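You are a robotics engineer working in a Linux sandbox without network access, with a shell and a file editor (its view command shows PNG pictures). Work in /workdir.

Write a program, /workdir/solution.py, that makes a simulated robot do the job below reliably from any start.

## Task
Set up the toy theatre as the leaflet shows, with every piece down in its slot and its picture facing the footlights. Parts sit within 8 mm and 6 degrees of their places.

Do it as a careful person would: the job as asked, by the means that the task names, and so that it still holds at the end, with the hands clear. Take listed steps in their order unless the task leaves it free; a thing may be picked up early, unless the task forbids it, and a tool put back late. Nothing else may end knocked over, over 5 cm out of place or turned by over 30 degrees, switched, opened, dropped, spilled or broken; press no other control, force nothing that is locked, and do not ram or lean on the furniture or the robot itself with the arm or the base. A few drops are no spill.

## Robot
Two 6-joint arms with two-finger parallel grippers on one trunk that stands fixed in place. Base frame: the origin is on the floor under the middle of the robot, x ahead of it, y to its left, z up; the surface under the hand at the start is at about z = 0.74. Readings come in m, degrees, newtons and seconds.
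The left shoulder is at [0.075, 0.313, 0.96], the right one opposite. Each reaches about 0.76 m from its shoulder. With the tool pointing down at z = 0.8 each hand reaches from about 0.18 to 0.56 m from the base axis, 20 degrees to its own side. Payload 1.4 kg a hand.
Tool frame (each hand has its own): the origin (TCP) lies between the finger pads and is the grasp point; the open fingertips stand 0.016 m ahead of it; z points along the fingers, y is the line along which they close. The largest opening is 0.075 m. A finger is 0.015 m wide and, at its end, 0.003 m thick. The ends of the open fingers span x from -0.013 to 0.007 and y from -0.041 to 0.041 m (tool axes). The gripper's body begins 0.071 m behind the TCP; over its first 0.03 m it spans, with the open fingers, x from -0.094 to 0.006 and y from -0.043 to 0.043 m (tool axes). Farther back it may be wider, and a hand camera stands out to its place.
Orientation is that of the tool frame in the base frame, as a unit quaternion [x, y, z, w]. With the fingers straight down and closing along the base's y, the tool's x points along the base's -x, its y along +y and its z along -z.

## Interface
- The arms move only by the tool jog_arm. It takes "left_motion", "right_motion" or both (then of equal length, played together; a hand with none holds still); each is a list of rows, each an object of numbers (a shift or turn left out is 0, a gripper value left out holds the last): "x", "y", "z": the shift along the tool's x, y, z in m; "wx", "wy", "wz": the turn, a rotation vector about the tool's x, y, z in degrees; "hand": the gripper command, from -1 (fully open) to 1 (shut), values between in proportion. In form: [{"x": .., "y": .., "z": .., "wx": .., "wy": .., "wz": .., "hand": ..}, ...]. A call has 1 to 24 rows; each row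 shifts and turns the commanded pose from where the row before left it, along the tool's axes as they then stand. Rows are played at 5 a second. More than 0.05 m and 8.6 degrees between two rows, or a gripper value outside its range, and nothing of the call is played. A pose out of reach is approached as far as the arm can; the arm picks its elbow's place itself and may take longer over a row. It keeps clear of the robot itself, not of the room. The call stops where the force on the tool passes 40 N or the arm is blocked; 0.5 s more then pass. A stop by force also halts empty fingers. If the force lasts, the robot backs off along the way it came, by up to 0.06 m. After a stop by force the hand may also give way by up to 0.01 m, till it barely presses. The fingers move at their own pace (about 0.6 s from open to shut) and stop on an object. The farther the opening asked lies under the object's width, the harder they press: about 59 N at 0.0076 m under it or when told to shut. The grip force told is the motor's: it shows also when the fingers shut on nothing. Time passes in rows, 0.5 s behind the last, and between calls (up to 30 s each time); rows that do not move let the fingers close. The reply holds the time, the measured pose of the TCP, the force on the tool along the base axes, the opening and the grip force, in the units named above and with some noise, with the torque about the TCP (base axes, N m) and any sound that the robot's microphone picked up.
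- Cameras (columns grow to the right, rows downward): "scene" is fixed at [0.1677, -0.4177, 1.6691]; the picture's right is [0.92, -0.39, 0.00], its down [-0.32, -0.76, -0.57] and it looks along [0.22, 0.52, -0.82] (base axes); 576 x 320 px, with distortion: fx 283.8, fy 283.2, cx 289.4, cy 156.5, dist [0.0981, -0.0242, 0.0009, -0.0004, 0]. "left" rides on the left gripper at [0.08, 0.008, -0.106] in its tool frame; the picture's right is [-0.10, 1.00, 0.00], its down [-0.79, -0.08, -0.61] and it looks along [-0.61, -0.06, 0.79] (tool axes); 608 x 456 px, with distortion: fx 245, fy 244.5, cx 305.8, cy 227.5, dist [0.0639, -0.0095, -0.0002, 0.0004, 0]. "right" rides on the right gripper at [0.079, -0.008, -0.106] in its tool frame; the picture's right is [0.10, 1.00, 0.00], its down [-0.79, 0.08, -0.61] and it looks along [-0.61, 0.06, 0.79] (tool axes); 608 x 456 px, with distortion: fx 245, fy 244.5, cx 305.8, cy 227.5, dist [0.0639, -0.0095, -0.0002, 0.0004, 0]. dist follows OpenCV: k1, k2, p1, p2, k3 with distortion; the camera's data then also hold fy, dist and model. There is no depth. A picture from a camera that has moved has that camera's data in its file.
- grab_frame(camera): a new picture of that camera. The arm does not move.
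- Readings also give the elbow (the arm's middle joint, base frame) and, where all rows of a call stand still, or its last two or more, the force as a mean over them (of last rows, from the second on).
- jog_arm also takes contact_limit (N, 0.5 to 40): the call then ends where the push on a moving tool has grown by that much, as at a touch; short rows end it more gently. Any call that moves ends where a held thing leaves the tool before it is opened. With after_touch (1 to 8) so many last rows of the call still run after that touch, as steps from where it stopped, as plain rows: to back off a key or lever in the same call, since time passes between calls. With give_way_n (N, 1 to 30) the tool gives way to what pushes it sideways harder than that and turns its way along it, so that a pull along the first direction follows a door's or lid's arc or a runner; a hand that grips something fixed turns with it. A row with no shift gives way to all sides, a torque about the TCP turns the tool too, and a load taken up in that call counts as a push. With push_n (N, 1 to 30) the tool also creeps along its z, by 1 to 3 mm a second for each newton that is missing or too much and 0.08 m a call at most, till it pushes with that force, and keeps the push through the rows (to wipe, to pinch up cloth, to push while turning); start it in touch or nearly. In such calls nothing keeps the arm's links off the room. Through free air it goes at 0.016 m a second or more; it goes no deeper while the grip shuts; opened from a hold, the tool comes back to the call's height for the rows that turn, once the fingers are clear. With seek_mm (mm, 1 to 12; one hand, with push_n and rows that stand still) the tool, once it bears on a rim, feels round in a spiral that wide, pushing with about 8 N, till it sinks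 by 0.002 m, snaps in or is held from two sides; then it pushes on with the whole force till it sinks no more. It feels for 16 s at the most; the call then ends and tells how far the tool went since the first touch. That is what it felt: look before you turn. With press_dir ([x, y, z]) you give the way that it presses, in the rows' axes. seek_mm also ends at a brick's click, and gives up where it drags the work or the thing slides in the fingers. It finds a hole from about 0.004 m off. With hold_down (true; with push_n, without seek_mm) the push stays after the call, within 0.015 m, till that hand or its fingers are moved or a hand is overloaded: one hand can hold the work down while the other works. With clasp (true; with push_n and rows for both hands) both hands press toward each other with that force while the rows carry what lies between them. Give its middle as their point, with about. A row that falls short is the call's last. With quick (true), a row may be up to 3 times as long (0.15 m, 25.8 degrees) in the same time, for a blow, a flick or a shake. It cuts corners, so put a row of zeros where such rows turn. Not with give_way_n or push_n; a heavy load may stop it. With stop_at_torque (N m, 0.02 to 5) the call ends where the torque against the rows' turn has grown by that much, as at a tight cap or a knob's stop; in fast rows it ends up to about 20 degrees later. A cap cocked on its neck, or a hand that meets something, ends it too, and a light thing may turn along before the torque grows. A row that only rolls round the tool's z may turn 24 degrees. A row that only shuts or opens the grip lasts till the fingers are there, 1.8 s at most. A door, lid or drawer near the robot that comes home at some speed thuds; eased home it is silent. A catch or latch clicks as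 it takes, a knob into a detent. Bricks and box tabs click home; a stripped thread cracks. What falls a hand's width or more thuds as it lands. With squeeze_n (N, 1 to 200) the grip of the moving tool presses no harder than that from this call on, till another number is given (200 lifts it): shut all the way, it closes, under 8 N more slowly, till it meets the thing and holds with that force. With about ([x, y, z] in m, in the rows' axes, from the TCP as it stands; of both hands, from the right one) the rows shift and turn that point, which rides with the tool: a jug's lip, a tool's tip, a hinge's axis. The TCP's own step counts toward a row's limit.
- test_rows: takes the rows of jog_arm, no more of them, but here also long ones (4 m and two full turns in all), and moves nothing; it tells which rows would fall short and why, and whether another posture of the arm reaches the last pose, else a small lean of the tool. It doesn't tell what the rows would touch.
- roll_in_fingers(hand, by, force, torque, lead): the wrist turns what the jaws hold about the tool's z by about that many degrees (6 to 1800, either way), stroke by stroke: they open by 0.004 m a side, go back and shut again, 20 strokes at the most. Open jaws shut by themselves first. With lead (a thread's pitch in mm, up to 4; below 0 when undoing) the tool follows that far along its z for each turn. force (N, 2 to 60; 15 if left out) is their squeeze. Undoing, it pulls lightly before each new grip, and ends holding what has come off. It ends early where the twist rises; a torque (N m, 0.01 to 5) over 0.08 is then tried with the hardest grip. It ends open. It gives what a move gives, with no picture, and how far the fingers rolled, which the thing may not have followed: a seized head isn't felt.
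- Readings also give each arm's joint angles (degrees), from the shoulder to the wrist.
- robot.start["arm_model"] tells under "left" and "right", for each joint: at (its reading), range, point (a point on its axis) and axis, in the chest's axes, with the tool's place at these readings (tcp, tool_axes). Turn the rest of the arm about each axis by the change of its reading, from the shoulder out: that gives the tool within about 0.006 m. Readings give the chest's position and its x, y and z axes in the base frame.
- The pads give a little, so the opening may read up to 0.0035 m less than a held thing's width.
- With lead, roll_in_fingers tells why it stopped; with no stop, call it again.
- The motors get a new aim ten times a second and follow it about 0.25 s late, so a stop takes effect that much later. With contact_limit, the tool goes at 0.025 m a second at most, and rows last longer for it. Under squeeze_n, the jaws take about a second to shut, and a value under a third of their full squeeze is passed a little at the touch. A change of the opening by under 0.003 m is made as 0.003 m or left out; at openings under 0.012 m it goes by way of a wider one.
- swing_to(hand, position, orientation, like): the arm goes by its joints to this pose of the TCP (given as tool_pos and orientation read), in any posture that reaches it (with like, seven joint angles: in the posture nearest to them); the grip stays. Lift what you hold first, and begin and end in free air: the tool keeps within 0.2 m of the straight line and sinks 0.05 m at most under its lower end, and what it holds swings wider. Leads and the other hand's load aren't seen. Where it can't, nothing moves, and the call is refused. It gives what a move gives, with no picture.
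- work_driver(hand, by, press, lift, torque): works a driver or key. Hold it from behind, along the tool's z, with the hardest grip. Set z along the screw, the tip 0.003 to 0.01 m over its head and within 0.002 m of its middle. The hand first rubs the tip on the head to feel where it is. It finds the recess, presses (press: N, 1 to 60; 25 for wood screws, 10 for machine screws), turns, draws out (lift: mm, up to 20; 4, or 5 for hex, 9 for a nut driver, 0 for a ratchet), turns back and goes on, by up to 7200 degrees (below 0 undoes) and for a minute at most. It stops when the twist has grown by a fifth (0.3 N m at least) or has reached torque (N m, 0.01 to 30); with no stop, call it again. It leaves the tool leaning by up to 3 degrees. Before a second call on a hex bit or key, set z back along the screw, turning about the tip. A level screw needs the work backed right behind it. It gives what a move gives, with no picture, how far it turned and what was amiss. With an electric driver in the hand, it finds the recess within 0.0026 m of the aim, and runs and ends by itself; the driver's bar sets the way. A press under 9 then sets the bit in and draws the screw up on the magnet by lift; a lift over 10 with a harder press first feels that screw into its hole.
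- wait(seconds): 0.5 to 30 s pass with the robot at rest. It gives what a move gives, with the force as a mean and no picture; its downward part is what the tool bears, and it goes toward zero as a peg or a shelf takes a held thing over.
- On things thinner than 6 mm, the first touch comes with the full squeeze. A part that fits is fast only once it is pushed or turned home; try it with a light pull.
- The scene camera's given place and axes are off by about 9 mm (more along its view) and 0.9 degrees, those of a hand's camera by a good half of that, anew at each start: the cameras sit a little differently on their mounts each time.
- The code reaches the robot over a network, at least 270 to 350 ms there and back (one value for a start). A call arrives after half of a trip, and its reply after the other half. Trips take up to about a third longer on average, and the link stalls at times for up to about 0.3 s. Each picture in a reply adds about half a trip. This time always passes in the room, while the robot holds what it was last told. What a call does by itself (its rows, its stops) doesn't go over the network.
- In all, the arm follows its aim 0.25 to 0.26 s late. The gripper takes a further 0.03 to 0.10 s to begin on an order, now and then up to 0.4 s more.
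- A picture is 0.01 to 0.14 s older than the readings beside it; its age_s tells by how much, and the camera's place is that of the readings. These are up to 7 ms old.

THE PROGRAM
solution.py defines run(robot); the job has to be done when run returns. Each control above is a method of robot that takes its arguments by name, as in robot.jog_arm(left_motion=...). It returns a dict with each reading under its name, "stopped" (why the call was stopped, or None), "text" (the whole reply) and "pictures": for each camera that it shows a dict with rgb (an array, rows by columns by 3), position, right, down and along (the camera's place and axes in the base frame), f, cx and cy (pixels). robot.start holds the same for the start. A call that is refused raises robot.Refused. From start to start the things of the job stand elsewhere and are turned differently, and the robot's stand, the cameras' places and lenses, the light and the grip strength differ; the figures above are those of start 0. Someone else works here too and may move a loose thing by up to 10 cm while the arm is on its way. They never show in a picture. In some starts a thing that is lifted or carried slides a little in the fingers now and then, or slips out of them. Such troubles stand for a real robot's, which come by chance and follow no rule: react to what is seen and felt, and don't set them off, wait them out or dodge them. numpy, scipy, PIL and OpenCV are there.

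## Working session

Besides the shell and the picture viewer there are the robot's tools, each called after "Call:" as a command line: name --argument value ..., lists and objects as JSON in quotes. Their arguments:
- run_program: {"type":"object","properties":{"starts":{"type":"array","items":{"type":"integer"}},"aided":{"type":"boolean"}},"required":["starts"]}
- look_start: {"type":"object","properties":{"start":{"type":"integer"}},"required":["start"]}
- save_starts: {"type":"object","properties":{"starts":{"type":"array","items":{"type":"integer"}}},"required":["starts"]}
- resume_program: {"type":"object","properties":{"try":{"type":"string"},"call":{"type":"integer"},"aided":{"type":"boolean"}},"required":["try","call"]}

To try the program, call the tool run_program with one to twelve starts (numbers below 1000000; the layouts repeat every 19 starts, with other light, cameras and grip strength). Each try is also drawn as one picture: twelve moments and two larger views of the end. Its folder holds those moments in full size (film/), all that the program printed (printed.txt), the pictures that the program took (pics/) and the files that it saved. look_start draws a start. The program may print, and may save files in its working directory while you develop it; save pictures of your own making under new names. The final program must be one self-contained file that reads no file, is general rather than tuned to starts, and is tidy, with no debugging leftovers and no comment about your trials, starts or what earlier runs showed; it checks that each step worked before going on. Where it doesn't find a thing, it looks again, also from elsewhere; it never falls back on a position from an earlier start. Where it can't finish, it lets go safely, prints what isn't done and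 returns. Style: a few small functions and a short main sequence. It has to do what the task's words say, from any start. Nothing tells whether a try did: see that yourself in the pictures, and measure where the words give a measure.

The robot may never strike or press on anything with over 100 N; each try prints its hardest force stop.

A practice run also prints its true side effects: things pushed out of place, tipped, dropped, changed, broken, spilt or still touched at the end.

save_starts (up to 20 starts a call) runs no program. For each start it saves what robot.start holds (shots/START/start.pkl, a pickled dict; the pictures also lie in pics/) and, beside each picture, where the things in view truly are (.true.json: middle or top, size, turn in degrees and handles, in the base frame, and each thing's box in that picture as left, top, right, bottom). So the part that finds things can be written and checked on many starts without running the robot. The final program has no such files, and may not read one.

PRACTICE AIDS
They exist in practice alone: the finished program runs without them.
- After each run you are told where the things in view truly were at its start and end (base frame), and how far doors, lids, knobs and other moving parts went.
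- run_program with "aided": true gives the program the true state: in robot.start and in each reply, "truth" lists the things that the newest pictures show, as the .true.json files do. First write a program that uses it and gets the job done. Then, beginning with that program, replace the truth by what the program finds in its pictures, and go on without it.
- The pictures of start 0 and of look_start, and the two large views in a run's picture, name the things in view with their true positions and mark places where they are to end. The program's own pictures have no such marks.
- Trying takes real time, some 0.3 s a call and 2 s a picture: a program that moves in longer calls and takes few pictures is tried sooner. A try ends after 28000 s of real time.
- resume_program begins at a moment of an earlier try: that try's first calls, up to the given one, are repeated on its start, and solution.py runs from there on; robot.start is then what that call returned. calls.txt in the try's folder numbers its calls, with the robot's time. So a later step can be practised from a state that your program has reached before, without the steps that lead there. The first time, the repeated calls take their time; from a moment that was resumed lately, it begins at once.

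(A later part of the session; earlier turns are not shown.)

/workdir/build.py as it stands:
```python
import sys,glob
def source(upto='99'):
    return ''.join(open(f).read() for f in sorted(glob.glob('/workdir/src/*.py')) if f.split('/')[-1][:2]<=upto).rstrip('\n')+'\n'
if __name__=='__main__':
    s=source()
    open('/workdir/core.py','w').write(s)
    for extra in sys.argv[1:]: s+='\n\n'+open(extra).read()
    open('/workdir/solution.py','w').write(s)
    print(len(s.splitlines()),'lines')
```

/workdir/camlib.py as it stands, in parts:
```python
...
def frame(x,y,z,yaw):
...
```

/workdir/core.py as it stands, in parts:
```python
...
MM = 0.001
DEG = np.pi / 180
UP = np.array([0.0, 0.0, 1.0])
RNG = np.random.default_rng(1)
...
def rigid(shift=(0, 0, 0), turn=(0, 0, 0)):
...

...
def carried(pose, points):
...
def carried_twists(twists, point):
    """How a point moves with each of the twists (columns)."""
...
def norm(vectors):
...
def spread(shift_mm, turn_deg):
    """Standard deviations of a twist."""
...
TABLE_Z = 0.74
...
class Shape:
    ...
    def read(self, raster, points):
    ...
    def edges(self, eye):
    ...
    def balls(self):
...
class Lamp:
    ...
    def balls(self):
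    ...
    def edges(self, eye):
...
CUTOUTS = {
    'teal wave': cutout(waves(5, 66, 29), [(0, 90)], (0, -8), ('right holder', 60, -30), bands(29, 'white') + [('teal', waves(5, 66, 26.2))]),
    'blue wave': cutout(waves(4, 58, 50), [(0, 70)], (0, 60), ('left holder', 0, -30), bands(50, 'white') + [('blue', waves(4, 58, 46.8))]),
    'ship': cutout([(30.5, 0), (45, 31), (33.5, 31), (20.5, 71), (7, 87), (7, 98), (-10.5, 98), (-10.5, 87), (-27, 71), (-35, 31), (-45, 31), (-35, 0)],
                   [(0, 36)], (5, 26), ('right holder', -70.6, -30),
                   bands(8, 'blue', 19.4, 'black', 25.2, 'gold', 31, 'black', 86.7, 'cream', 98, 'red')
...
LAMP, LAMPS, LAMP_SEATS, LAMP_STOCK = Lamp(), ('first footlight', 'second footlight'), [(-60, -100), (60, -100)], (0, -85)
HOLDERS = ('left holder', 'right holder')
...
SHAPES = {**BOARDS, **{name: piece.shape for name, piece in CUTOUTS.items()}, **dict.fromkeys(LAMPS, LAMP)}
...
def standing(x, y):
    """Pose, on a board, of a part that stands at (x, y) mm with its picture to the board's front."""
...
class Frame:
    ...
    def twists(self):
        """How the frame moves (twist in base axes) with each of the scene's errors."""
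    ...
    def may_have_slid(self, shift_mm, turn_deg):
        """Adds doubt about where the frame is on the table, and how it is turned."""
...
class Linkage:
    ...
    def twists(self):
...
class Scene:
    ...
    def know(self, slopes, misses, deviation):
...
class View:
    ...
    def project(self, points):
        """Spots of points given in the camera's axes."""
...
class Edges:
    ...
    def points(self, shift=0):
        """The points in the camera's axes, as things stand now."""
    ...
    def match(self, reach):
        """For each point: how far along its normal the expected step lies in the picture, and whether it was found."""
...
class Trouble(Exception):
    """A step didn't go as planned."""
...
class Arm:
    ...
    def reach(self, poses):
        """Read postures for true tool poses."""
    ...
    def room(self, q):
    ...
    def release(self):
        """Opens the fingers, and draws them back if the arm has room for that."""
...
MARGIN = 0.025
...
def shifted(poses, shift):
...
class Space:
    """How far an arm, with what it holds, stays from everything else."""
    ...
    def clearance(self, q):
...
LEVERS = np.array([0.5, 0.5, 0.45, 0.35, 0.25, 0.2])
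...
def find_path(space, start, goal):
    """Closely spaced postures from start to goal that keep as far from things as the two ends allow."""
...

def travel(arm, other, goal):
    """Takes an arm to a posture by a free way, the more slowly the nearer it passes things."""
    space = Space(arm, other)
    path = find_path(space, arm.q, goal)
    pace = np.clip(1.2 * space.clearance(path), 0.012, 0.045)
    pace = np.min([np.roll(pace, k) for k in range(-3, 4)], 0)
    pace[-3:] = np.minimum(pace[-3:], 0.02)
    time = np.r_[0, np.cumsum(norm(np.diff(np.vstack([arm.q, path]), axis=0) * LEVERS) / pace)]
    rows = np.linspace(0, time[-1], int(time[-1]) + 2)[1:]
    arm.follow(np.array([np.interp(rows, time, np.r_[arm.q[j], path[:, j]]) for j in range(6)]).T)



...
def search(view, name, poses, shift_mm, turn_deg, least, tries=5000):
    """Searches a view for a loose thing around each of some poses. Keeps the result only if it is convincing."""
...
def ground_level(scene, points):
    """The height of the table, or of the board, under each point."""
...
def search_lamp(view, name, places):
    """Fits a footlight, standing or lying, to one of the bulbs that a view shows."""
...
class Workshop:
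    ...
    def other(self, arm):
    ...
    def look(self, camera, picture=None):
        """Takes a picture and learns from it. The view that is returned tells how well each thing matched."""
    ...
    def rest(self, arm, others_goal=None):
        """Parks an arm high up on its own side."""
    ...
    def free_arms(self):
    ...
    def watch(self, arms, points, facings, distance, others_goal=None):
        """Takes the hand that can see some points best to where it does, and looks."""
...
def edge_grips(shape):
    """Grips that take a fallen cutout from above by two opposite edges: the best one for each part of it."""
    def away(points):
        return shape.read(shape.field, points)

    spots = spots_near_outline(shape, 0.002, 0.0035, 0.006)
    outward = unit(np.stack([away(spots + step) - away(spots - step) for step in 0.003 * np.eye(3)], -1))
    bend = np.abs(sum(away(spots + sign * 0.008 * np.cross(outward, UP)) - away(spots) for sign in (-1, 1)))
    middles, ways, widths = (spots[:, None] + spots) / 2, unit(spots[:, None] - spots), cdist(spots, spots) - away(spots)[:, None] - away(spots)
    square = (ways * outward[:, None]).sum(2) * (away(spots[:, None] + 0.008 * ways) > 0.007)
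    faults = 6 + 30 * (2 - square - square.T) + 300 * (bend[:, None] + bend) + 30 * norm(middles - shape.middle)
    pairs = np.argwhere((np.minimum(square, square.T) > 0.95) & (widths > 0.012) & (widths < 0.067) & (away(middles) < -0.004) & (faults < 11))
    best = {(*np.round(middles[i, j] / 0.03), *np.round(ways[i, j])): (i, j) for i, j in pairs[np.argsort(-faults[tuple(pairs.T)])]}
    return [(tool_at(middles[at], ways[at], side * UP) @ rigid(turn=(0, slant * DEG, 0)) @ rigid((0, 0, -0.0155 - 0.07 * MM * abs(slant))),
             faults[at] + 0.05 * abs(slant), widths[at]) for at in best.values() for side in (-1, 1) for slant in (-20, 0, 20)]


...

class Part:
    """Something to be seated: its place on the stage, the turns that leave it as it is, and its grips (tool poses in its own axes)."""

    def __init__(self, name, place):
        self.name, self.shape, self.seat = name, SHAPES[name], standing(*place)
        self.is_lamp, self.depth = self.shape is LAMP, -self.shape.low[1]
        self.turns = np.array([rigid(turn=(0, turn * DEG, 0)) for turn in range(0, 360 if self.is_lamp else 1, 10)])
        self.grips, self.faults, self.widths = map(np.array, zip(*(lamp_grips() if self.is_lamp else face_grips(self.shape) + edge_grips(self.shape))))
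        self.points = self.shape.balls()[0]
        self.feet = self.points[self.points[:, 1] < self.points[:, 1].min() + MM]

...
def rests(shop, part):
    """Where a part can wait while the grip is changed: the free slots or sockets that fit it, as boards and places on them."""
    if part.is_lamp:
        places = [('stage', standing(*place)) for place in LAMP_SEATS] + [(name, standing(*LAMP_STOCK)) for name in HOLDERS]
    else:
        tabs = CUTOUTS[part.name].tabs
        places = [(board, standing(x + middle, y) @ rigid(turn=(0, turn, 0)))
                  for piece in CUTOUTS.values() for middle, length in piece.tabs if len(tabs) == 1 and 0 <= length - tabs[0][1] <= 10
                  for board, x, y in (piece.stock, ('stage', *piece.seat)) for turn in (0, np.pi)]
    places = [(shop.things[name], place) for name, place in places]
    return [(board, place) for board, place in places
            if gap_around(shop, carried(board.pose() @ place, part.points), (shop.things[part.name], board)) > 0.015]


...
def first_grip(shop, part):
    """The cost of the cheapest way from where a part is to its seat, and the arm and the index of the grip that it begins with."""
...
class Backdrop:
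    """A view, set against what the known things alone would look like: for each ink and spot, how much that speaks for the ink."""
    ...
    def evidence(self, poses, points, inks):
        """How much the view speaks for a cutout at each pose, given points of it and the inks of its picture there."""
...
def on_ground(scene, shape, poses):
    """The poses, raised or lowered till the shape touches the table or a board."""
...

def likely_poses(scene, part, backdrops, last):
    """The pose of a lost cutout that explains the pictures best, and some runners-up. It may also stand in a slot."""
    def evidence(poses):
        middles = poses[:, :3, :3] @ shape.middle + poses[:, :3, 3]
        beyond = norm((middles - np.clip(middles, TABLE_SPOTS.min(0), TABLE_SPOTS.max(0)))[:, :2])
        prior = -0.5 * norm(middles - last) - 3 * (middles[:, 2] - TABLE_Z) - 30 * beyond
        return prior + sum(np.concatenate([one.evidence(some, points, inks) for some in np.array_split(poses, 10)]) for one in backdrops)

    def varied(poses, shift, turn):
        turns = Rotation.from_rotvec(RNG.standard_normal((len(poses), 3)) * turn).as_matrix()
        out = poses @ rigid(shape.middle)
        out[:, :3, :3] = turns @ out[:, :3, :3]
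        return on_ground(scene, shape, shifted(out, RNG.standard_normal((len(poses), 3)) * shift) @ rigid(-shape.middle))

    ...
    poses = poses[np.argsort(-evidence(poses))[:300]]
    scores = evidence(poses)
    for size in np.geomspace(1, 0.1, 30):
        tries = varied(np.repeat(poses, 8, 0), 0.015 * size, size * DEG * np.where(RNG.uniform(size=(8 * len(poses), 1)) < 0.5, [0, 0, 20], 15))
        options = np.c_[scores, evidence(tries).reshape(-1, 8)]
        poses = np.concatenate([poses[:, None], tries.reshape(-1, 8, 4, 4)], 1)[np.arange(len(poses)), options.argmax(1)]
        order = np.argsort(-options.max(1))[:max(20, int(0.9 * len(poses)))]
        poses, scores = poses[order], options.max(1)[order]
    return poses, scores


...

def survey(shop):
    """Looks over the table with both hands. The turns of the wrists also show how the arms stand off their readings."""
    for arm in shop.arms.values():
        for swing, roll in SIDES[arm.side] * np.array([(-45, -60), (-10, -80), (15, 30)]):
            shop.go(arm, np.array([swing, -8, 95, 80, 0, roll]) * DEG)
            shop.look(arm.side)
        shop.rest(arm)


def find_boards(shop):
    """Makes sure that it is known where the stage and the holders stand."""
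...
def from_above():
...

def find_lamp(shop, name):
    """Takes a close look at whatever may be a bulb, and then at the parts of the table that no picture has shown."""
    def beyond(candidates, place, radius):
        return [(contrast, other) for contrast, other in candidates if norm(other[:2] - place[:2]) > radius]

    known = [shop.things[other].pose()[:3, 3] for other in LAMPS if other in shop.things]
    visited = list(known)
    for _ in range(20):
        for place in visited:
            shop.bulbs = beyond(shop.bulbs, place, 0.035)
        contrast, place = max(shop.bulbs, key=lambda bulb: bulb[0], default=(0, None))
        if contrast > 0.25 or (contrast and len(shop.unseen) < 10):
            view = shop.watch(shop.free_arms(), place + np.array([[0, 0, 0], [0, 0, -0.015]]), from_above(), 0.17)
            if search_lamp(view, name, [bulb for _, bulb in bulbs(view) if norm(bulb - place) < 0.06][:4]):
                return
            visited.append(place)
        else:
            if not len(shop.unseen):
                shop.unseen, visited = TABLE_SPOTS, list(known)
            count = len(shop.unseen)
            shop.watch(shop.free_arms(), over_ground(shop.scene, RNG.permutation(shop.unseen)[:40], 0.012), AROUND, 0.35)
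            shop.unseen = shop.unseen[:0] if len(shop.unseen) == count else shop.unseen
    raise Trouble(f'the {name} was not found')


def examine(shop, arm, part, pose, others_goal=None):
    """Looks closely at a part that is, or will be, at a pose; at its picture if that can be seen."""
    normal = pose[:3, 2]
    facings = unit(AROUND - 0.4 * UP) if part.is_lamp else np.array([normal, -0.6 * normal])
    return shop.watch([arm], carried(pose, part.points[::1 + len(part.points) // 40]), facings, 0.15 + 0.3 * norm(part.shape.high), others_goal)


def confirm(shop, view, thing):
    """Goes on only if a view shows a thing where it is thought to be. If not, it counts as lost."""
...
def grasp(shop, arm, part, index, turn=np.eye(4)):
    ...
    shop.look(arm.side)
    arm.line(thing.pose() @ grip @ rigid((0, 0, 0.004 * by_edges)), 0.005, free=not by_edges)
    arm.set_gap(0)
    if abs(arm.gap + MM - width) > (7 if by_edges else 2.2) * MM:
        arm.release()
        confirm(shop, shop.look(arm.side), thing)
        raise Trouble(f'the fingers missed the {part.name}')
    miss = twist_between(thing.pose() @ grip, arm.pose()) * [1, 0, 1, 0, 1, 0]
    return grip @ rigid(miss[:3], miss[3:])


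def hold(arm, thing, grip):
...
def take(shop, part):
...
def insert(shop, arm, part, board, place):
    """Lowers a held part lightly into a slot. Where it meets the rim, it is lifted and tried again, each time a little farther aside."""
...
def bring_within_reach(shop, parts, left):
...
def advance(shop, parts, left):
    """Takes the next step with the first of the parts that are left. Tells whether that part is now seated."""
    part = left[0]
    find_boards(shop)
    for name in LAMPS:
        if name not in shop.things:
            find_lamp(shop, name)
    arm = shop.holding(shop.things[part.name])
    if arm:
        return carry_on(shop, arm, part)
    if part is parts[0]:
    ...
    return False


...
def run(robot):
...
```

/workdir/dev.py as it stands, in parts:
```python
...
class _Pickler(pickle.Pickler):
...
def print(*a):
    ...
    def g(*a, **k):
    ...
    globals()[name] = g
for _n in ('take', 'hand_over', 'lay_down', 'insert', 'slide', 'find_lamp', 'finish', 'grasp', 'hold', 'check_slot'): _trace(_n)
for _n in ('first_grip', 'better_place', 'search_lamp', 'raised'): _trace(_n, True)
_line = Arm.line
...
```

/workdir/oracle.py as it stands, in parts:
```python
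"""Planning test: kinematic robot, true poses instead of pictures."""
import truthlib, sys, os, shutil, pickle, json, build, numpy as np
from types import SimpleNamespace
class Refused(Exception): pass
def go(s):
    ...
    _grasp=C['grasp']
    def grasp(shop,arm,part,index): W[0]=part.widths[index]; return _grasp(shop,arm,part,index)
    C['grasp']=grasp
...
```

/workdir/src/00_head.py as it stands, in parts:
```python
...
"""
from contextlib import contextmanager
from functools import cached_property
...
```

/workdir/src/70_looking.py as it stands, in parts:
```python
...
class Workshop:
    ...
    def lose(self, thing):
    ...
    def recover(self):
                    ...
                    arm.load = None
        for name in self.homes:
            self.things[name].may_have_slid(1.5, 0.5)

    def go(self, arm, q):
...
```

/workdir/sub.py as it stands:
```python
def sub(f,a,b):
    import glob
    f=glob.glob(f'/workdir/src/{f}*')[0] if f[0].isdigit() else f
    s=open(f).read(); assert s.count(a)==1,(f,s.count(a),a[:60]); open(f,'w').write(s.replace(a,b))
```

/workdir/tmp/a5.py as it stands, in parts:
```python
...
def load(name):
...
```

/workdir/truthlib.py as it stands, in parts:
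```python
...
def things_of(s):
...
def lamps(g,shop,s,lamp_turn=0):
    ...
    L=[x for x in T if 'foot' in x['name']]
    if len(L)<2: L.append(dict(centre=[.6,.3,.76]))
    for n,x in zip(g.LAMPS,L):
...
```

```bash
cd /workdir && python3 - <<'E'
from sub import sub
sub('70',"""        for name in self.homes:
            self.things[name].may_have_slid(1.5, 0.5)
""","")
sub('99',"""    part = left[0]
    find_boards(shop)
    for name in LAMPS:
        if name not in shop.things:
            find_lamp(shop, name)
""","""    part = left[0]
    for name in shop.homes:
        shop.things[name].may_have_slid(0.7, 0.2)
    find_boards(shop)
    for missing in parts:
        if missing.name not in shop.things:
            (find_lamp if missing.is_lamp else find_cutout)(shop, missing)
""")
sub('85',"def find_lamp(shop, name):","def find_lamp(shop, part):")
sub('85',"if search_lamp(view, name, [bulb","if search_lamp(view, part.name, [bulb")
sub('85',"""    raise Trouble(f'the {name} was not found')
""","""    raise Trouble(f'the {part.name} was not found')


def find_cutout(shop, part):
    \"\"\"Looks at where the pictures so far put a lost cutout, till one of them shows its edges there.\"\"\"
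    for arm in shop.free_arms():
        shop.rest(arm)
    backdrops = [Backdrop(shop.look('scene'))]
    pose = likely_pose(shop, part, backdrops)
    for _ in range(8):
        facings = [from_above()] if abs(pose[2, 2]) > 0.7 else [pose[:3, 2], -0.6 * pose[:3, 2]]
        view = shop.watch(shop.free_arms(), carried(pose, part.outline), facings, 0.2 + 0.3 * norm(part.shape.high))
        backdrops.append(Backdrop(view))
        pose = likely_pose(shop, part, backdrops)
        if search(view, part.name, [pose], spread([6, 6, 3], 4), 15):
            return
    raise Trouble(f'the {part.name} was not found')
""")
sub('85',"carried(pose, part.points[::1 + len(part.points) // 40])","carried(pose, part.outline)")
sub('80',"""        self.feet = self.points""","""        self.outline = self.points[::1 + len(self.points) // 40]
        self.feet = self.points""")
sub('84','''def likely_poses(scene, part, backdrops, last):
    """The pose of a lost cutout that explains the pictures best, and some runners-up. It may also stand in a slot."""''','''def likely_pose(shop, part, backdrops):
    """The pose of a lost cutout that explains the pictures best: lying, leaning or standing in a slot."""''')
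sub('84',"""        prior = -0.5 * norm(middles - last)""","""        prior = -0.5 * norm(middles - shop.last_places[part.name])""")
sub('84',"return on_ground(scene, shape, shifted(out","return on_ground(shop.scene, shape, shifted(out")
sub('84',"""    return poses, scores
""","""    poses = np.array([poses[0]] + [shop.things[name].pose() @ place for name, place in part.slots])
    return poses[np.argmax(evidence(poses))]
""")
sub('84',"for some in np.array_split(poses, 10)])","for some in np.array_split(poses, len(poses) // 5000 + 1)])")
sub('80','''    """Where a part can wait while the grip is changed: the free slots or sockets that fit it, as boards and places on them."""
    if part.is_lamp:
        places = [('stage', standing(*place)) for place in LAMP_SEATS] + [(name, standing(*LAMP_STOCK)) for name in HOLDERS]
    else:
        tabs = CUTOUTS[part.name].tabs
        places = [(board, standing(x + middle, y) @ rigid(turn=(0, turn, 0)))
                  for piece in CUTOUTS.values() for middle, length in piece.tabs if len(tabs) == 1 and 0 <= length - tabs[0][1] <= 10
                  for board, x, y in (piece.stock, ('stage', *piece.seat)) for turn in (0, np.pi)]
    places = [(shop.things[name], place) for name, place in places]
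''','''    """Where a part can wait while the grip is changed: the free slots or sockets that fit it, as boards and places on them."""
    places = [(shop.things[name], place) for name, place in part.slots]
''')
sub('80','''class Part:
''','''def fitting_slots(name):
    """The slots or sockets that a part fits, as names of boards and places on them."""
    if name in LAMPS:
        return [('stage', standing(*place)) for place in LAMP_SEATS] + [(board, standing(*LAMP_STOCK)) for board in HOLDERS]
    own = CUTOUTS[name]
    if len(own.tabs) > 1:
        fits = [(own, 0)]
    else:
        fits = [(piece, middle) for piece in CUTOUTS.values() for middle, length in piece.tabs if 0 <= length - own.tabs[0][1] <= 10]
    return [(board, standing(x + middle, y) @ rigid(turn=(0, turn, 0)))
            for piece, middle in fits for board, x, y in (piece.stock, ('stage', *piece.seat)) for turn in (0, np.pi)]


class Part:
''')
sub('80',"""self.name, self.shape, self.seat = name, SHAPES[name], standing(*place)""","""self.name, self.shape, self.seat, self.slots = name, SHAPES[name], standing(*place), fitting_slots(name)""")
sub('80',"rigid((0, 0, -0.0155 - 0.07 * MM * abs(slant)))","rigid((0, 0, -0.017 - 0.07 * MM * abs(slant)))")
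sub('90',"rigid((0, 0, 0.004 * by_edges))","rigid((0, 0, 0.007 * by_edges))")
E
python3 build.py dev.py
cat > tmp/f4.py <<'E'
import sys,re,time,os; sys.path.insert(0,'/workdir'); os.environ['OMP_NUM_THREADS']=os.environ['OPENBLAS_NUM_THREADS']='1'
import core as g, numpy as np, cv2, runlib
np.set_printoptions(linewidth=200,suppress=True,precision=2); cv2.setNumThreads(1)
R=runlib.Run(sys.argv[1]); L=open(R.path+'/dev.txt').read().splitlines(); ims=[]; fits=[]
_bf=g.best_fit
def bf(view,things,*a,**k):
    f=_bf(view,things,*a,**k)
    if f and things[0].name in g.CUTOUTS:
        view.frame.scene.error=f.error; fits.append((f,view.project(f.edges.points()),things[0].pose())); view.frame.scene.error=0*f.error
    return f
g.best_fit=bf
for k,l in enumerate(L):
    m=re.match(r'\[(\d+) .*DROPPED (.*) \[(.*)\]',l)
    if not m or 'foot' in l or (sys.argv[2:] and m[2].split()[0] not in sys.argv[2:]): continue
    name=m[2]; last=np.array(m[3].split(),float)/1000
    calls=[int(x.split()[0][1:]) for x in L[k:] if '] look' in x][:4]
    B=[];S=[]
    for c in calls:
        shop,cam,pic=R.shop(c,vars(g)); shop.last_places={name:last}; v=shop.look(cam,pic); B.append(g.Backdrop(v)); S.append(shop)
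    part=g.Part(name,(0,0)); P=g.likely_pose(shop,part,B)
    T=[x for c in calls for x in R.L[c][2]['truth'] if name.split()[0] in x['name']] if isinstance(R.L[calls[0]][2]['truth'],list) else [x for c in calls for x in R.L[c][2]['truth']['things'] if name.split()[0] in x['name']]
    mid=lambda P:g.carried(P,(part.shape.low+part.shape.high)/2)*1000
    print(name,'est',mid(P),'n',P[:3,2],'true',np.array(T[0]['centre'])*1000 if T else None,flush=True)
    row=[]
    for b in B[:3]:
        fits.clear(); ok=g.search(b.view,name,[P],g.spread([6,6,3],4),15)
        im=cv2.resize(np.uint8(np.clip(b.view.rgb,0,255))[...,::-1].copy(),None,fx=2,fy=2,interpolation=cv2.INTER_CUBIC)
        c=np.clip(b.view.project(g.carried(b.back@P,part.shape.middle))*2,[160,160],[1056,752])
        if fits:
            f,sp,Q=fits[0]; print('    ',ok,f'share {f.share:.2f} merit {f.merit:.0f}',mid(Q),Q[:3,2])
            for s,gd in zip(sp,f.good): cv2.circle(im,tuple(np.int32((s+.5)*32-8)),18,(0,255,0) if gd else (255,0,255),-1,cv2.LINE_AA,4)
        row.append(cv2.getRectSubPix(im,(320,320),tuple(map(float,c))))
    ims.append(np.hstack(row))
ims+=[0*ims[0]]*(len(ims)%2)
cv2.imwrite(f'/workdir/tmp/f_{sys.argv[1][-2:]}.jpg',np.vstack([np.hstack(ims[i:i+2]) for i in range(0,len(ims),2)]))
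E
(python3 tmp/f4.py 014_start20 > tmp/o1 2>&1 &  python3 tmp/f4.py 014_start24 > tmp/o2 2>&1; wait); cat tmp/o1 tmp/o2
```

```text
2229 lines
teal wave est [438.13 -75.07 775.07] n [-0.01  0.01  1.  ] true [442. -76. 774.]
     True share 0.99 merit 148 [436.52 -73.1  773.98] [-0.03  0.01  1.  ]
     True share 0.93 merit 95 [436.49 -74.44 773.11] [-0.03  0.    1.  ]
     True share 0.99 merit 108 [437.7  -76.41 771.44] [0.04 0.02 1.  ]
blue wave est [279.82 331.91 743.1 ] n [ 0.01 -0.01 -1.  ] true [286. 331. 742.]
     True share 0.97 merit 32 [276.91 333.16 741.68] [-0.04  0.01 -1.  ]
     True share 1.00 merit 42 [277.84 334.23 743.2 ] [-0.    0.01 -1.  ]
     False share 1.00 merit 7 [276.59 332.75 743.45] [ 0.04 -0.01 -1.  ]
castle est [617.32 375.13 742.5 ] n [0. 0. 1.] true [624. 372. 742.]
     True share 0.85 merit 72 [623.52 376.62 742.43] [ 0.03 -0.04  1.  ]
     True share 0.75 merit 80 [616.34 373.92 740.53] [ 0.09 -0.08  0.99]
tree est [605.64 319.57 775.3 ] n [ 0.24 -0.38 -0.89] true [530. 190. 936.]
     False share 0.22 merit -11 [612.18 314.9  774.92] [ 0.24 -0.43 -0.87]
     False share 0.13 merit -20 [602.73 326.5  775.5 ] [ 0.24 -0.4  -0.88]
     False share 0.14 merit -11 [609.92 319.14 776.07] [ 0.25 -0.33 -0.91]
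arch est [422.36 140.66 794.78] n [ 0.06 -0.   -1.  ] true [433. 135. 790.]
     True share 0.82 merit 97 [425.7  137.8  791.04] [-0.  0. -1.]
     True share 0.83 merit 88 [426.66 140.8  792.7 ] [-0.01 -0.   -1.  ]
     True share 0.89 merit 94 [427.37 139.5  791.76] [-0. -0. -1.]
teal wave est [ 370.   -216.1   774.76] n [0.01 0.05 1.  ] true [ 375. -212.  774.]
     True share 0.99 merit 150 [ 370.46 -216.8   772.58] [-0.01  0.03  1.  ]
     True share 0.93 merit 91 [ 370.87 -218.51  772.18] [0.04 0.02 1.  ]
     True share 0.97 merit 64 [ 371.18 -215.72  774.52] [ 0.01 -0.01  1.  ]
blue wave est [387.99 154.33 786.67] n [ 0.01 -0.21 -0.98] true [387. 160. 786.]
     True share 0.89 merit 37 [384.97 155.95 786.62] [ 0.04 -0.21 -0.98]
     True share 0.91 merit 50 [384.82 155.94 786.25] [-0.   -0.2  -0.98]
     True share 0.82 merit 33 [384.76 155.37 787.03] [ 0.03 -0.19 -0.98]
ship est [ 250.78 -130.88  743.49] n [0.02 0.01 1.  ] true [ 255. -129.  742.]
     True share 0.91 merit 158 [ 250.11 -132.1   740.7 ] [0.02 0.03 1.  ]
     True share 0.90 merit 51 [ 251.41 -131.3   742.3 ] [0.02 0.03 1.  ]
     True share 0.85 merit 135 [ 250.57 -132.72  744.25] [-0.    0.01  1.  ]
castle est [383.62 160.53 787.57] n [-0.56 -0.19 -0.81] true [396. 240. 797.]
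     False share 0.24 merit -7 [378.11 181.4  785.48] [-0.54 -0.21 -0.81]
     False share 0.20 merit -9 [385.93 160.01 787.99] [-0.55 -0.17 -0.82]
     False share 0.20 merit -9 [384.95 169.74 788.14] [-0.56 -0.21 -0.8 ]
lighthouse est [ 395.26 -193.87  790.5 ] n [0. 0. 1.] true [ 399. -191.  786.]
     False share 0.53 merit 40 [ 395.99 -195.42  786.62] [-0.01 -0.07  1.  ]
     False share 0.59 merit 27 [ 393.1  -195.95  789.62] [-0.02 -0.05  1.  ]
     False share 0.59 merit 31 [ 394.08 -198.35  790.8 ] [-0.02 -0.06  1.  ]
tree est [ 245.41 -155.82  747.7 ] n [-0.06 -0.14 -0.99] true [ 246. -153.  747.]
     True share 0.84 merit 45 [ 242.65 -156.92  746.82] [-0.   -0.03 -1.  ]
     True share 0.83 merit 36 [ 243.82 -156.52  747.14] [-0.04 -0.09 -1.  ]
     True share 0.70 merit 31 [ 243.83 -153.66  746.98] [-0.03 -0.09 -1.  ]
cliff est [ 240.47 -163.97  748.19] n [-0.01 -0.15 -0.99] true [284. 119. 766.]
     False share 0.47 merit 9 [ 242.98 -160.48  747.45] [-0.02 -0.15 -0.99]
     False share 0.51 merit 11 [ 243.05 -159.79  747.46] [-0.04 -0.14 -0.99]
     False share 0.47 merit 10 [ 241.12 -166.91  748.01] [ 0.07 -0.12 -0.99]
sky est [498.18   6.39 819.41] n [-0.46  0.08 -0.88] true [470.  53. 793.]
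     False share 0.09 merit -26 [503.3    9.14 819.02] [-0.48  0.06 -0.88]
     False share 0.10 merit -18 [511.59  14.66 818.29] [-0.35  0.06 -0.93]
     False share 0.48 merit 16 [502.86   1.67 818.4 ] [-0.41  0.12 -0.91]
```

```bash
cd /workdir && python3 - <<'E'
from sub import sub
sub('84','''def likely_pose(''','''def settle(thing):
    """A cutout that lies touches the ground wherever it is close to it."""
    points, radii = thing.shape.balls()
    points = carried(thing.pose(), points)
    gaps = points[:, 2] - radii - ground_level(thing.scene, points)
    touching = np.abs(gaps) < 3.5 * MM
    if touching.any() and abs(thing.pose()[2, 2]) > 0.7:
        thing.scene.know(np.array([carried_twists(thing.twists(), point)[2] for point in points[touching]]), -gaps[touching], 1.5 * MM)


def likely_pose(''')
sub('85',"""spread([6, 6, 3], 4), 15):
            return
""","""spread([6, 6, 3], 4), 15):
            return settle(shop.things[part.name])
""")
sub('60','''def travel(arm, other, goal):
    """Takes an arm to a posture by a free way, the more slowly the nearer it passes things."""
    space = Space(arm, other)
    path = find_path(space, arm.q, goal)
    pace = np.clip(1.2 * space.clearance(path), 0.012, 0.045)
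''','''def kept_low(space, path):
    """Straightens stretches of a path at random, so that the load goes no higher than it has to."""
    def heights(q):
        return (arm.pose(q) @ arm.load.local)[:, 2] @ np.r_[arm.load.shape.middle, 1] - TABLE_Z

    def steps(q):
        return norm(np.diff(q, axis=0) * LEVERS)

    def bulge(values):
        return RNG.choice([0.2, 0.5, 1]) * (values - np.linspace(values[0], values[-1], len(values)))

    arm, path, clear = space.arm, path.copy(), space.clearance(path)
    for turn in range(3 * len(path) * (len(path) > 4)):
        stretch = slice(*np.sort(RNG.choice(len(path), 2, replace=False)) + [0, 1])
        old = path[stretch]
        new = old - bulge(old) if turn % 2 else arm.reach(shifted(arm.pose(old), -bulge(heights(old))[:, None] * UP))
        gain = steps(old) @ heights(old)[1:] - steps(new) @ heights(new)[1:]
        if gain > 1e-4 and steps(new).max() < 0.015 and (arm.room(new) >= np.minimum(arm.room(old), 4 * DEG) - 1e-6).all():
            gaps = space.clearance(new)
            if (gaps >= np.minimum(clear[stretch], 1.3 * MARGIN) - 1e-6).all():
                path[stretch], clear[stretch] = new, gaps
    return path


def travel(arm, other, goal):
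    """Takes an arm to a posture by a free way; the more slowly the nearer it passes things, and gently with a load."""
    space = Space(arm, other)
    path = find_path(space, arm.q, goal)
    if arm.load:
        path = kept_low(space, path)
    pace = np.clip(1.2 * space.clearance(path), 0.012, 0.03 if arm.load else 0.045)
''')
E
python3 build.py dev.py
cat > tmp/p1.py <<'E'
"""Replans the long loaded moves of a run."""
import sys,re,time,os; sys.path.insert(0,'/workdir'); os.environ['OMP_NUM_THREADS']=os.environ['OPENBLAS_NUM_THREADS']='1'
import core as g, numpy as np, cv2, runlib
R=runlib.Run(sys.argv[1]); keys=sorted(R.snaps)
for m in R.moves:
    if m['load'] and m['free'] and g.norm((m['postures'][-1]-m['q0'])*g.LEVERS)>.12:
        k=next(k for k in keys if k[0]>m['n']); shop,_,_=R.shop(k[0],vars(g),k[1]); arm=shop.arms[m['side']]
        if not arm.load: continue
        sp=g.Space(arm,shop.other(arm)); H=lambda q:(arm.pose(q)@arm.load.local)[:,2]@np.r_[arm.load.shape.middle,1]-.74
        t=time.time(); p=g.find_path(sp,m['q0'],m['postures'][-1]); t1=time.time(); l=g.kept_low(sp,p)
        f=lambda p:f'max {H(p).max():.2f} mean {H(p).mean():.2f} len {g.norm(np.diff(p,axis=0)*g.LEVERS).sum():.2f}'
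        print(m['load'],m['side'],f'ends {H(p)[0]:.2f} {H(p)[-1]:.2f} | ran',f(m['postures']),'| plain',f(p),'| low',f(l),f'cpu {t1-t:.1f} {time.time()-t1:.1f}',flush=True)
E
(python3 tmp/p1.py 013_start21 > tmp/o1 2>&1 &  python3 tmp/p1.py 012 > tmp/o2 2>&1; wait); cat tmp/o1 tmp/o2
```

```text
2265 lines
first footlight right ends 0.05 0.10 | ran max 0.17 mean 0.11 len 0.47 | plain max 0.19 mean 0.13 len 0.55 | low max 0.10 mean 0.10 len 0.43 cpu 0.1 0.5
second footlight left ends 0.04 0.10 | ran max 0.10 mean 0.09 len 0.60 | plain max 0.39 mean 0.22 len 0.80 | low max 0.10 mean 0.10 len 0.61 cpu 0.1 0.6
teal wave right ends 0.07 0.10 | ran max 0.34 mean 0.25 len 2.05 | plain max 0.24 mean 0.18 len 1.11 | low max 0.19 mean 0.16 len 0.97 cpu 0.4 3.2
blue wave left ends 0.08 0.12 | ran max 0.50 mean 0.25 len 1.22 | plain max 0.48 mean 0.31 len 1.50 | low max 0.27 mean 0.21 len 1.22 cpu 0.3 4.2
ship right ends 0.10 0.13 | ran max 0.13 mean 0.12 len 0.48 | plain max 0.20 mean 0.16 len 0.69 | low max 0.18 mean 0.15 len 0.57 cpu 0.1 1.1
castle left ends 0.12 0.15 | ran max 0.28 mean 0.20 len 0.71 | plain max 0.15 mean 0.15 len 0.52 | low max 0.15 mean 0.15 len 0.47 cpu 0.1 0.6
castle right ends 0.14 0.16 | ran max 0.33 mean 0.22 len 0.45 | plain max 0.25 mean 0.20 len 0.37 | low max 0.25 mean 0.20 len 0.36 cpu 0.1 0.3
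lighthouse right ends 0.11 0.14 | ran max 0.22 mean 0.17 len 0.51 | plain max 0.20 mean 0.16 len 0.78 | low max 0.15 mean 0.14 len 0.55 cpu 0.2 1.1
lighthouse left ends 0.13 0.15 | ran max 0.28 mean 0.19 len 0.46 | plain max 0.40 mean 0.27 len 0.54 | low max 0.25 mean 0.21 len 0.34 cpu 0.1 0.4
tree left ends 0.13 0.17 | ran max 0.30 mean 0.25 len 0.88 | plain max 0.33 mean 0.26 len 0.91 | low max 0.28 mean 0.23 len 0.67 cpu 0.2 1.8
cliff right ends 0.12 0.16 | ran max 0.43 mean 0.26 len 1.12 | plain max 0.35 mean 0.25 len 1.54 | low max 0.25 mean 0.20 len 0.88 cpu 0.4 2.8
sky right ends 0.12 0.33 | ran max 0.33 mean 0.24 len 0.95 | plain max 0.33 mean 0.26 len 0.96 | low max 0.33 mean 0.24 len 0.99 cpu 0.1 1.0
sky left ends 0.33 0.18 | ran max 0.33 mean 0.26 len 0.84 | plain max 0.33 mean 0.25 len 0.84 | low max 0.33 mean 0.25 len 0.84 cpu 0.1 0.2
arch right ends 0.18 0.22 | ran max 0.37 mean 0.28 len 1.24 | plain max 0.38 mean 0.32 len 0.90 | low max 0.37 mean 0.32 len 0.81 cpu 0.9 1.1
first footlight left ends 0.05 0.09 | ran max 0.32 mean 0.19 len 0.93 | plain max 0.56 mean 0.30 len 1.31 | low max 0.16 mean 0.12 len 0.78 cpu 0.1 1.3
first footlight left ends 0.08 0.10 | ran max 0.10 mean 0.09 len 0.37 | plain max 0.10 mean 0.10 len 0.38 | low max 0.10 mean 0.10 len 0.38 cpu 0.0 0.3
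second footlight right ends 0.04 0.10 | ran max 0.79 mean 0.36 len 1.47 | plain max 0.23 mean 0.14 len 0.78 | low max 0.18 mean 0.12 len 0.66 cpu 0.1 1.0
teal wave right ends 0.07 0.11 | ran max 0.29 mean 0.19 len 1.71 | plain max 0.25 mean 0.17 len 1.68 | low max 0.19 mean 0.15 len 1.44 cpu 0.5 5.9
blue wave left ends 0.08 0.12 | ran max 0.44 mean 0.24 len 1.21 | plain max 0.39 mean 0.26 len 1.16 | low max 0.28 mean 0.20 len 0.74 cpu 0.2 3.0
ship right ends 0.10 0.14 | ran max 0.21 mean 0.16 len 1.07 | plain max 0.45 mean 0.27 len 1.28 | low max 0.18 mean 0.16 len 0.97 cpu 0.1 3.1
castle left ends 0.12 0.16 | ran max 0.29 mean 0.20 len 0.95 | plain max 0.31 mean 0.26 len 0.96 | low max 0.30 mean 0.25 len 0.93 cpu 0.2 1.7
lighthouse right ends 0.11 0.13 | ran max 0.13 mean 0.13 len 0.62 | plain max 0.13 mean 0.13 len 0.62 | low max 0.13 mean 0.13 len 0.62 cpu 0.1 0.2
lighthouse left ends 0.11 0.15 | ran max 0.32 mean 0.23 len 0.57 | plain max 0.44 mean 0.28 len 0.75 | low max 0.32 mean 0.25 len 0.54 cpu 0.1 0.8
tree left ends 0.12 0.17 | ran max 0.20 mean 0.17 len 0.94 | plain max 0.24 mean 0.19 len 0.61 | low max 0.19 mean 0.17 len 0.58 cpu 0.1 0.9
cliff right ends 0.12 0.14 | ran max 0.14 mean 0.14 len 0.70 | plain max 0.14 mean 0.14 len 0.70 | low max 0.14 mean 0.14 len 0.70 cpu 0.1 0.5
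cliff left ends 0.12 0.16 | ran max 0.46 mean 0.29 len 0.64 | plain max 0.50 mean 0.30 len 1.12 | low max 0.32 mean 0.25 len 0.75 cpu 0.2 2.0
sky left ends 0.14 0.19 | ran max 0.64 mean 0.38 len 1.41 | plain max 0.67 mean 0.42 len 1.15 | low max 0.34 mean 0.28 len 0.74 cpu 0.1 3.0
arch right ends 0.17 0.31 | ran max 0.86 mean 0.51 len 1.15 | plain max 0.31 mean 0.26 len 0.77 | low max 0.31 mean 0.26 len 0.77 cpu 0.2 1.5
arch left ends 0.30 0.22 | ran max 0.38 mean 0.31 len 0.65 | plain max 0.33 mean 0.31 len 0.57 | low max 0.32 mean 0.30 len 0.55 cpu 0.2 1.1
```

```bash
cd /workdir && python3 - <<'E'
import truthlib
for s in range(19):
    T=truthlib.things_of(s); print(s,[(x['name'][:8],[round(c,3) for c in x['centre']],x['yaw']) for x in T if 'foot' in x['name'] or 'stage' in x['name'] or 'holder' in x['name']])
E
```

```text
0 [('theatre ', [0.435, 0.128, 0.764], 174.0), ('brass fo', [0.547, 0.3, 0.76], 51.0), ('brass fo', [0.499, -0.06, 0.76], -116.0), ('scenery ', [0.357, -0.18, 0.756], -85.0), ('scenery ', [0.429, 0.501, 0.756], -98.0)]
1 [('theatre ', [0.488, 0.144, 0.764], -87.0), ('brass fo', [0.302, 0.157, 0.76], 131.0), ('brass fo', [0.6, -0.244, 0.76], -136.0), ('scenery ', [0.399, -0.199, 0.756], -82.0), ('scenery ', [0.467, 0.492, 0.756], -113.0)]
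2 [('theatre ', [0.447, -0.047, 0.764], -92.0), ('brass fo', [0.597, 0.07, 0.76], 112.0), ('brass fo', [0.262, -0.196, 0.76], 4.0), ('scenery ', [0.453, 0.282, 0.756], -86.0), ('scenery ', [0.456, -0.382, 0.756], -108.0)]
3 [('theatre ', [0.496, 0.095, 0.764], -4.0), ('brass fo', [0.315, 0.301, 0.76], 94.0), ('brass fo', [0.318, -0.291, 0.76], -179.0), ('scenery ', [0.432, -0.202, 0.756], -85.0), ('scenery ', [0.558, 0.389, 0.756], -88.0)]
4 [('theatre ', [0.408, 0.058, 0.764], -94.0), ('brass fo', [0.563, 0.364, 0.76], -67.0), ('brass fo', [0.267, -0.262, 0.76], 16.0), ('scenery ', [0.353, 0.402, 0.756], -106.0), ('scenery ', [0.462, -0.281, 0.756], -74.0)]
5 [('theatre ', [0.425, 0.0, 0.764], -85.0), ('brass fo', [0.248, -0.161, 0.76], 13.0), ('scenery ', [0.368, 0.334, 0.756], -78.0), ('scenery ', [0.353, -0.352, 0.756], -80.0)]
6 [('theatre ', [0.401, -0.002, 0.764], -89.0), ('brass fo', [0.557, 0.238, 0.76], 28.0), ('brass fo', [0.26, -0.327, 0.76], 87.0), ('scenery ', [0.378, 0.353, 0.756], -98.0), ('scenery ', [0.467, -0.339, 0.756], -78.0)]
7 [('theatre ', [0.511, -0.059, 0.764], -87.0), ('brass fo', [0.34, 0.319, 0.76], 0.0), ('brass fo', [0.325, -0.189, 0.76], 88.0), ('scenery ', [0.498, 0.283, 0.756], -101.0), ('scenery ', [0.451, -0.405, 0.756], -86.0)]
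8 [('theatre ', [0.509, 0.148, 0.764], -172.0), ('brass fo', [0.294, 0.159, 0.76], -9.0), ('brass fo', [0.601, -0.081, 0.76], 166.0), ('scenery ', [0.415, -0.192, 0.756], -90.0), ('scenery ', [0.411, 0.491, 0.756], -88.0)]
9 [('theatre ', [0.444, 0.063, 0.764], -88.0), ('brass fo', [0.58, 0.268, 0.76], -91.0), ('brass fo', [0.275, -0.056, 0.76], 0.0), ('scenery ', [0.405, 0.402, 0.756], -79.0), ('scenery ', [0.458, -0.284, 0.756], -106.0)]
10 [('theatre ', [0.394, 0.112, 0.764], 1.0), ('brass fo', [0.328, 0.467, 0.76], -24.0), ('brass fo', [0.602, -0.17, 0.76], -38.0), ('scenery ', [0.476, 0.405, 0.756], -87.0), ('scenery ', [0.423, -0.168, 0.756], -91.0)]
11 [('theatre ', [0.464, -0.001, 0.764], 6.0), ('brass fo', [0.282, 0.519, 0.749], 24.0), ('brass fo', [0.572, -0.375, 0.76], 68.0), ('scenery ', [0.331, 0.304, 0.756], -80.0), ('scenery ', [0.38, -0.324, 0.756], -74.0)]
12 [('theatre ', [0.464, 0.102, 0.764], -90.0), ('brass fo', [0.301, 0.169, 0.76], -113.0), ('brass fo', [0.312, -0.073, 0.76], -128.0), ('scenery ', [0.369, 0.432, 0.756], -100.0), ('scenery ', [0.527, -0.251, 0.756], -112.0)]
13 [('theatre ', [0.347, -0.036, 0.764], -89.0), ('brass fo', [0.203, 0.364, 0.76], 157.0), ('brass fo', [0.217, -0.355, 0.76], 63.0), ('scenery ', [0.315, 0.28, 0.756], -97.0), ('scenery ', [0.391, -0.37, 0.756], -79.0)]
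14 [('theatre ', [0.41, 0.065, 0.764], 176.0), ('brass fo', [0.32, 0.291, 0.76], -70.0), ('brass fo', [0.65, -0.228, 0.76], 12.0), ('scenery ', [0.508, 0.391, 0.756], -100.0), ('scenery ', [0.445, -0.279, 0.756], -82.0)]
15 [('theatre ', [0.409, 0.156, 0.764], -93.0), ('brass fo', [0.235, 0.507, 0.749], 108.0), ('brass fo', [0.585, 0.043, 0.76], 34.0), ('scenery ', [0.37, -0.187, 0.756], -103.0), ('scenery ', [0.389, 0.496, 0.756], -78.0)]
16 [('theatre ', [0.437, 0.059, 0.764], -87.0), ('brass fo', [0.336, 0.526, 0.76], -162.0), ('brass fo', [0.52, -0.224, 0.76], -34.0), ('scenery ', [0.386, 0.387, 0.756], -75.0), ('scenery ', [0.35, -0.299, 0.756], -81.0)]
17 [('theatre ', [0.475, 0.05, 0.764], -90.0), ('brass fo', [0.292, 0.232, 0.76], -174.0), ('brass fo', [0.324, -0.07, 0.76], -168.0), ('scenery ', [0.503, 0.367, 0.756], -85.0), ('scenery ', [0.48, -0.288, 0.756], -109.0)]
18 [('theatre ', [0.381, 0.095, 0.764], -89.0), ('brass fo', [0.451, 0.3, 0.76], -43.0), ('brass fo', [0.257, -0.087, 0.76], 58.0), ('scenery ', [0.333, 0.432, 0.756], -91.0), ('scenery ', [0.447, -0.22, 0.756], -79.0)]
```

```bash
cd /workdir && sed -i 's/dict(centre=\[.6,.3,.76\])/dict(centre=[.485,.381,.76])/' truthlib.py && python3 - <<'E'
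s=open('oracle.py').read()
s=s.replace("def grasp(shop,arm,part,index): W[0]=part.widths[index]; return _grasp(shop,arm,part,index)","def grasp(shop,arm,part,index,*a): W[0]=part.widths[index]; return _grasp(shop,arm,part,index,*a)")
s=s.replace("import truthlib, sys, os,","import os; os.environ['OMP_NUM_THREADS']=os.environ['OPENBLAS_NUM_THREADS']='1'\nimport truthlib, sys, os,")
open('oracle.py','w').write(s)
E
timeout 570 python3 oracle.py 5 7 11 15 18 16 2>&1 | cut -c1-420
```

```text
== 5: 
   views 
   [21] second footlight: the second footlight cannot be reached
   [23] Not done: second footlight, teal wave, blue wave, ship, castle, lighthouse, tree, cliff, sky, arch
   calls 24 robot 57 real 15 cpu 15
== 7: HAND_OVER right sky 442
   views 0.78 0.73 0.65 0.38 0.61 0.41 0.62 0.39 0.32 0.29
   [203] The theatre is set up.
   calls 204 robot 556 real 59 cpu 59
== 11: 
   views 0.31 0.58 0.58 0.74 0.21 0.62 0.46 0.33 0.22
   [189] The theatre is set up.
   calls 190 robot 517 real 44 cpu 44
== 15: HAND_OVER left first footlight 38 | HAND_OVER left sky 35 | REST right lighthouse right holder [-71. -30. 0.]
   views 0.89 0.65 0.57 0.61 0.77 0.76 0.67 0.64 0.76 0.38 0.31 0.44
   [227] The theatre is set up.
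   calls 228 robot 604 real 64 cpu 63
== 18: SLIDE right holder [ 409. -238. 772.] right ship 324 | REST left castle right holder [-71. -30. 0.] | REST right lighthouse stage [100. -36. 0.]
   views 0.52 0.55 0.62 0.44 0.72 0.74 0.68 0.67 0.66 0.28 0.42
   [248] The theatre is set up.
   calls 249 robot 702 real 91 cpu 91
== 16: HAND_OVER left sky 34 | REST right lighthouse stage [100. -36. 0.]
   views 0.68 0.56 0.52 0.62 0.78 0.71 0.86 0.81 0.35 0.32 0.42
   [222] The theatre is set up.
   calls 223 robot 623 real 64 cpu 64
```

```bash
cd /workdir && python3 - <<'E'
from sub import sub
sub('90','''    """How far it goes beyond an easy reach to take the remaining parts from a board, or to seat them on it, each in its turn."""''',
'''    """How far it goes beyond an easy reach to take the parts from a board or from beside it, or to seat them on it, each in its turn."""''')
sub('90',"""        if board in (stage, thing.parent) and total < enough:""","""        if (board in (stage, thing.parent) or thing.parent is None) and total < enough:""")
sub('99',"""    if not part.is_lamp:
        bring_within_reach(shop, parts, left)
    take(shop, part)
""","""    if shop.things[part.name].parent and not part.is_lamp:
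        bring_within_reach(shop, parts, left)
    elif np.isinf(first_grip(shop, part)[0]):
        bring_within_reach(shop, parts, [part])
    take(shop, part)
""")
E
timeout 570 python3 oracle.py 5 0 1 2 3 4 6 8 9 10 2>&1 | cut -c1-420
```

```text
== 5: SLIDE left holder [343. 350. 772.] left blue wave 445 | REST left castle stage [-100. -36. 0.] | REST right lighthouse stage [100. -36. 0.]
   views 0.80 0.55 0.62 0.81 0.69 0.80 0.77 0.87 0.75 0.33 0.43
   [233] The theatre is set up.
   calls 234 robot 639 real 70 cpu 70
== 0: REST right lighthouse right holder [-71. -30. 0.] | REST right cliff right holder [-71. -30. 0.] | REST right arch right holder [ 0. 90. 0.]
   views 0.52 0.30 0.56 0.39 0.40 0.37 0.39 0.47 0.34 0.21 0.25 0.23
   [242] The theatre is set up.
   calls 243 robot 660 real 60 cpu 61
== 1: HAND_OVER left sky 19 | REST right lighthouse right holder [-71. -30. 0.]
   views 0.65 0.67 0.63 0.47 0.85 0.65 0.37 0.76 0.37 0.34 0.43
   [225] The theatre is set up.
   calls 226 robot 601 real 63 cpu 63
== 2: SLIDE right holder [ 428. -374. 772.] right teal wave 113 | HAND_OVER right sky 432 | REST left castle stage [-100. -36. 0.]
   views 0.57 0.58 0.64 0.71 0.69 0.79 0.82 0.82 0.38 0.29 0.40
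   [231] The theatre is set up.
   calls 232 robot 639 real 79 cpu 79
== 3: SLIDE right holder [ 416. -202. 772.] right ship 274 | SLIDE left holder [509. 416. 772.] left blue wave 57 | HAND_OVER left castle 568 | HAND_OVER right castle 454 | HAND_OVER left sky 441 | REST right lighthouse right holder [-71. -30. 0.] | REST right lighthouse right holder [-71. -30. 0.] | REST left tree stage [-100. -36. 0.]
   views 0.32 0.53 0.50 0.54 0.71 0.59 0.59 0.67 0.67 0.69 0.58 0.70 0.24 0.26 0.45
   [154] lighthouse: no free way for the left arm
   [263] arch: no free way for the right arm
   [283] The theatre is set up.
   calls 284 robot 780 real 104 cpu 103
== 4: REST right lighthouse right holder [-71. -30. 0.] | REST left sky left holder [ 0. 90. 0.]
   views 0.53 0.57 0.54 0.65 0.76 0.69 0.71 0.63 0.32 0.31 0.44
   [234] The theatre is set up.
   calls 235 robot 657 real 58 cpu 58
== 6: SLIDE right holder [ 433. -359. 772.] right ship 345 | HAND_OVER right teal wave 207
   views 0.69 0.72 0.72 0.64 0.54 0.35 0.71 0.62 0.32 0.43
   [210] The theatre is set up.
   calls 211 robot 572 real 79 cpu 79
== 8: HAND_OVER left arch 36 | REST right second footlight right holder [ 0. -85. 0.] | REST right lighthouse right holder [-71. -30. 0.]
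   views 0.54 0.27 0.59 0.40 0.47 0.33 0.47 0.33 0.21 0.37 0.43
   [240] The theatre is set up.
   calls 241 robot 671 real 83 cpu 82
== 9: REST left castle stage [-100. -36. 0.] | REST right lighthouse stage [100. -36. 0.] | REST left sky left holder [ 0. 90. 0.]
   views 0.69 0.60 0.63 0.73 0.79 0.79 0.72 0.88 0.76 0.22 0.28 0.42
   [239] The theatre is set up.
   calls 240 robot 649 real 56 cpu 56
== 10: SLIDE left holder [417. 413. 772.] left blue wave 95 | HAND_OVER left sky 432
   views 0.42 0.58 0.54 0.65 0.28 0.71 0.85 0.30 0.24 0.45
   [218] The theatre is set up.
   calls 219 robot 607 real 75 cpu 75
```

```bash
cd /workdir && python3 - <<'E'
from sub import sub
sub('90',"""        arm.release()
        confirm(shop, shop.look(arm.side), thing)
        raise Trouble(f'the fingers missed the {part.name}')
""","""        arm.release()
        view = examine(shop, arm, part, thing.pose())
        confirm(shop, view, thing)
        if view.shares.get(thing, 1) < 0.45:
            shop.lose(thing)
        raise Trouble(f'the fingers missed the {part.name}')
""")
sub('99',"""    survey(shop)
""","""    with suppress(Trouble):
        survey(shop)
""")
sub('00',"from contextlib import contextmanager","from contextlib import contextmanager, suppress")
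s=open('dev.py').read()
s=s.replace("'slide', 'find_lamp', 'finish'","'slide', 'find_lamp', 'find_cutout', 'finish'").replace("('first_grip', 'better_place', 'search_lamp', 'raised')","('first_grip', 'better_place', 'search_lamp', 'raised', 'likely_pose')")
open('dev.py','w').write(s)
E
timeout 570 python3 oracle.py 12 13 14 17 2>&1 | cut -c1-420; python3 build.py dev.py
```

```text
== 12: REST right lighthouse stage [100. -36. 0.] | REST left sky left holder [ 0. 90. 0.]
   views 0.58 0.57 0.60 0.76 0.76 0.70 0.83 0.78 0.28 0.29 0.41
   [230] The theatre is set up.
   calls 231 robot 642 real 65 cpu 65
== 13: REST left castle left holder [-60. 30. 0.] | REST right lighthouse right holder [-71. -30. 0.]
   views 0.55 0.52 0.65 0.29 0.53 0.34 0.78 0.72 0.65 0.32 0.36
   [238] The theatre is set up.
   calls 239 robot 669 real 80 cpu 80
== 14: SLIDE left holder [457. 395. 772.] left blue wave 140 | SLIDE right holder [ 414. -315. 772.] right ship 324 | REST right lighthouse right holder [-71. -30. 0.] | REST right cliff right holder [-71. -30. 0.] | REST right arch right holder [ 0. 90. 0.]
   views 0.60 0.36 0.63 0.46 0.57 0.64 0.37 0.65 0.41 0.23 0.34 0.31
   [261] The theatre is set up.
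   calls 262 robot 706 real 119 cpu 119
== 17: SLIDE left holder [461. 359. 772.] left blue wave 57 | HAND_OVER left sky 32
   views 0.68 0.56 0.63 0.63 0.56 0.73 0.73 0.32 0.32 0.43
   [216] The theatre is set up.
   calls 217 robot 599 real 71 cpu 71
2271 lines
```

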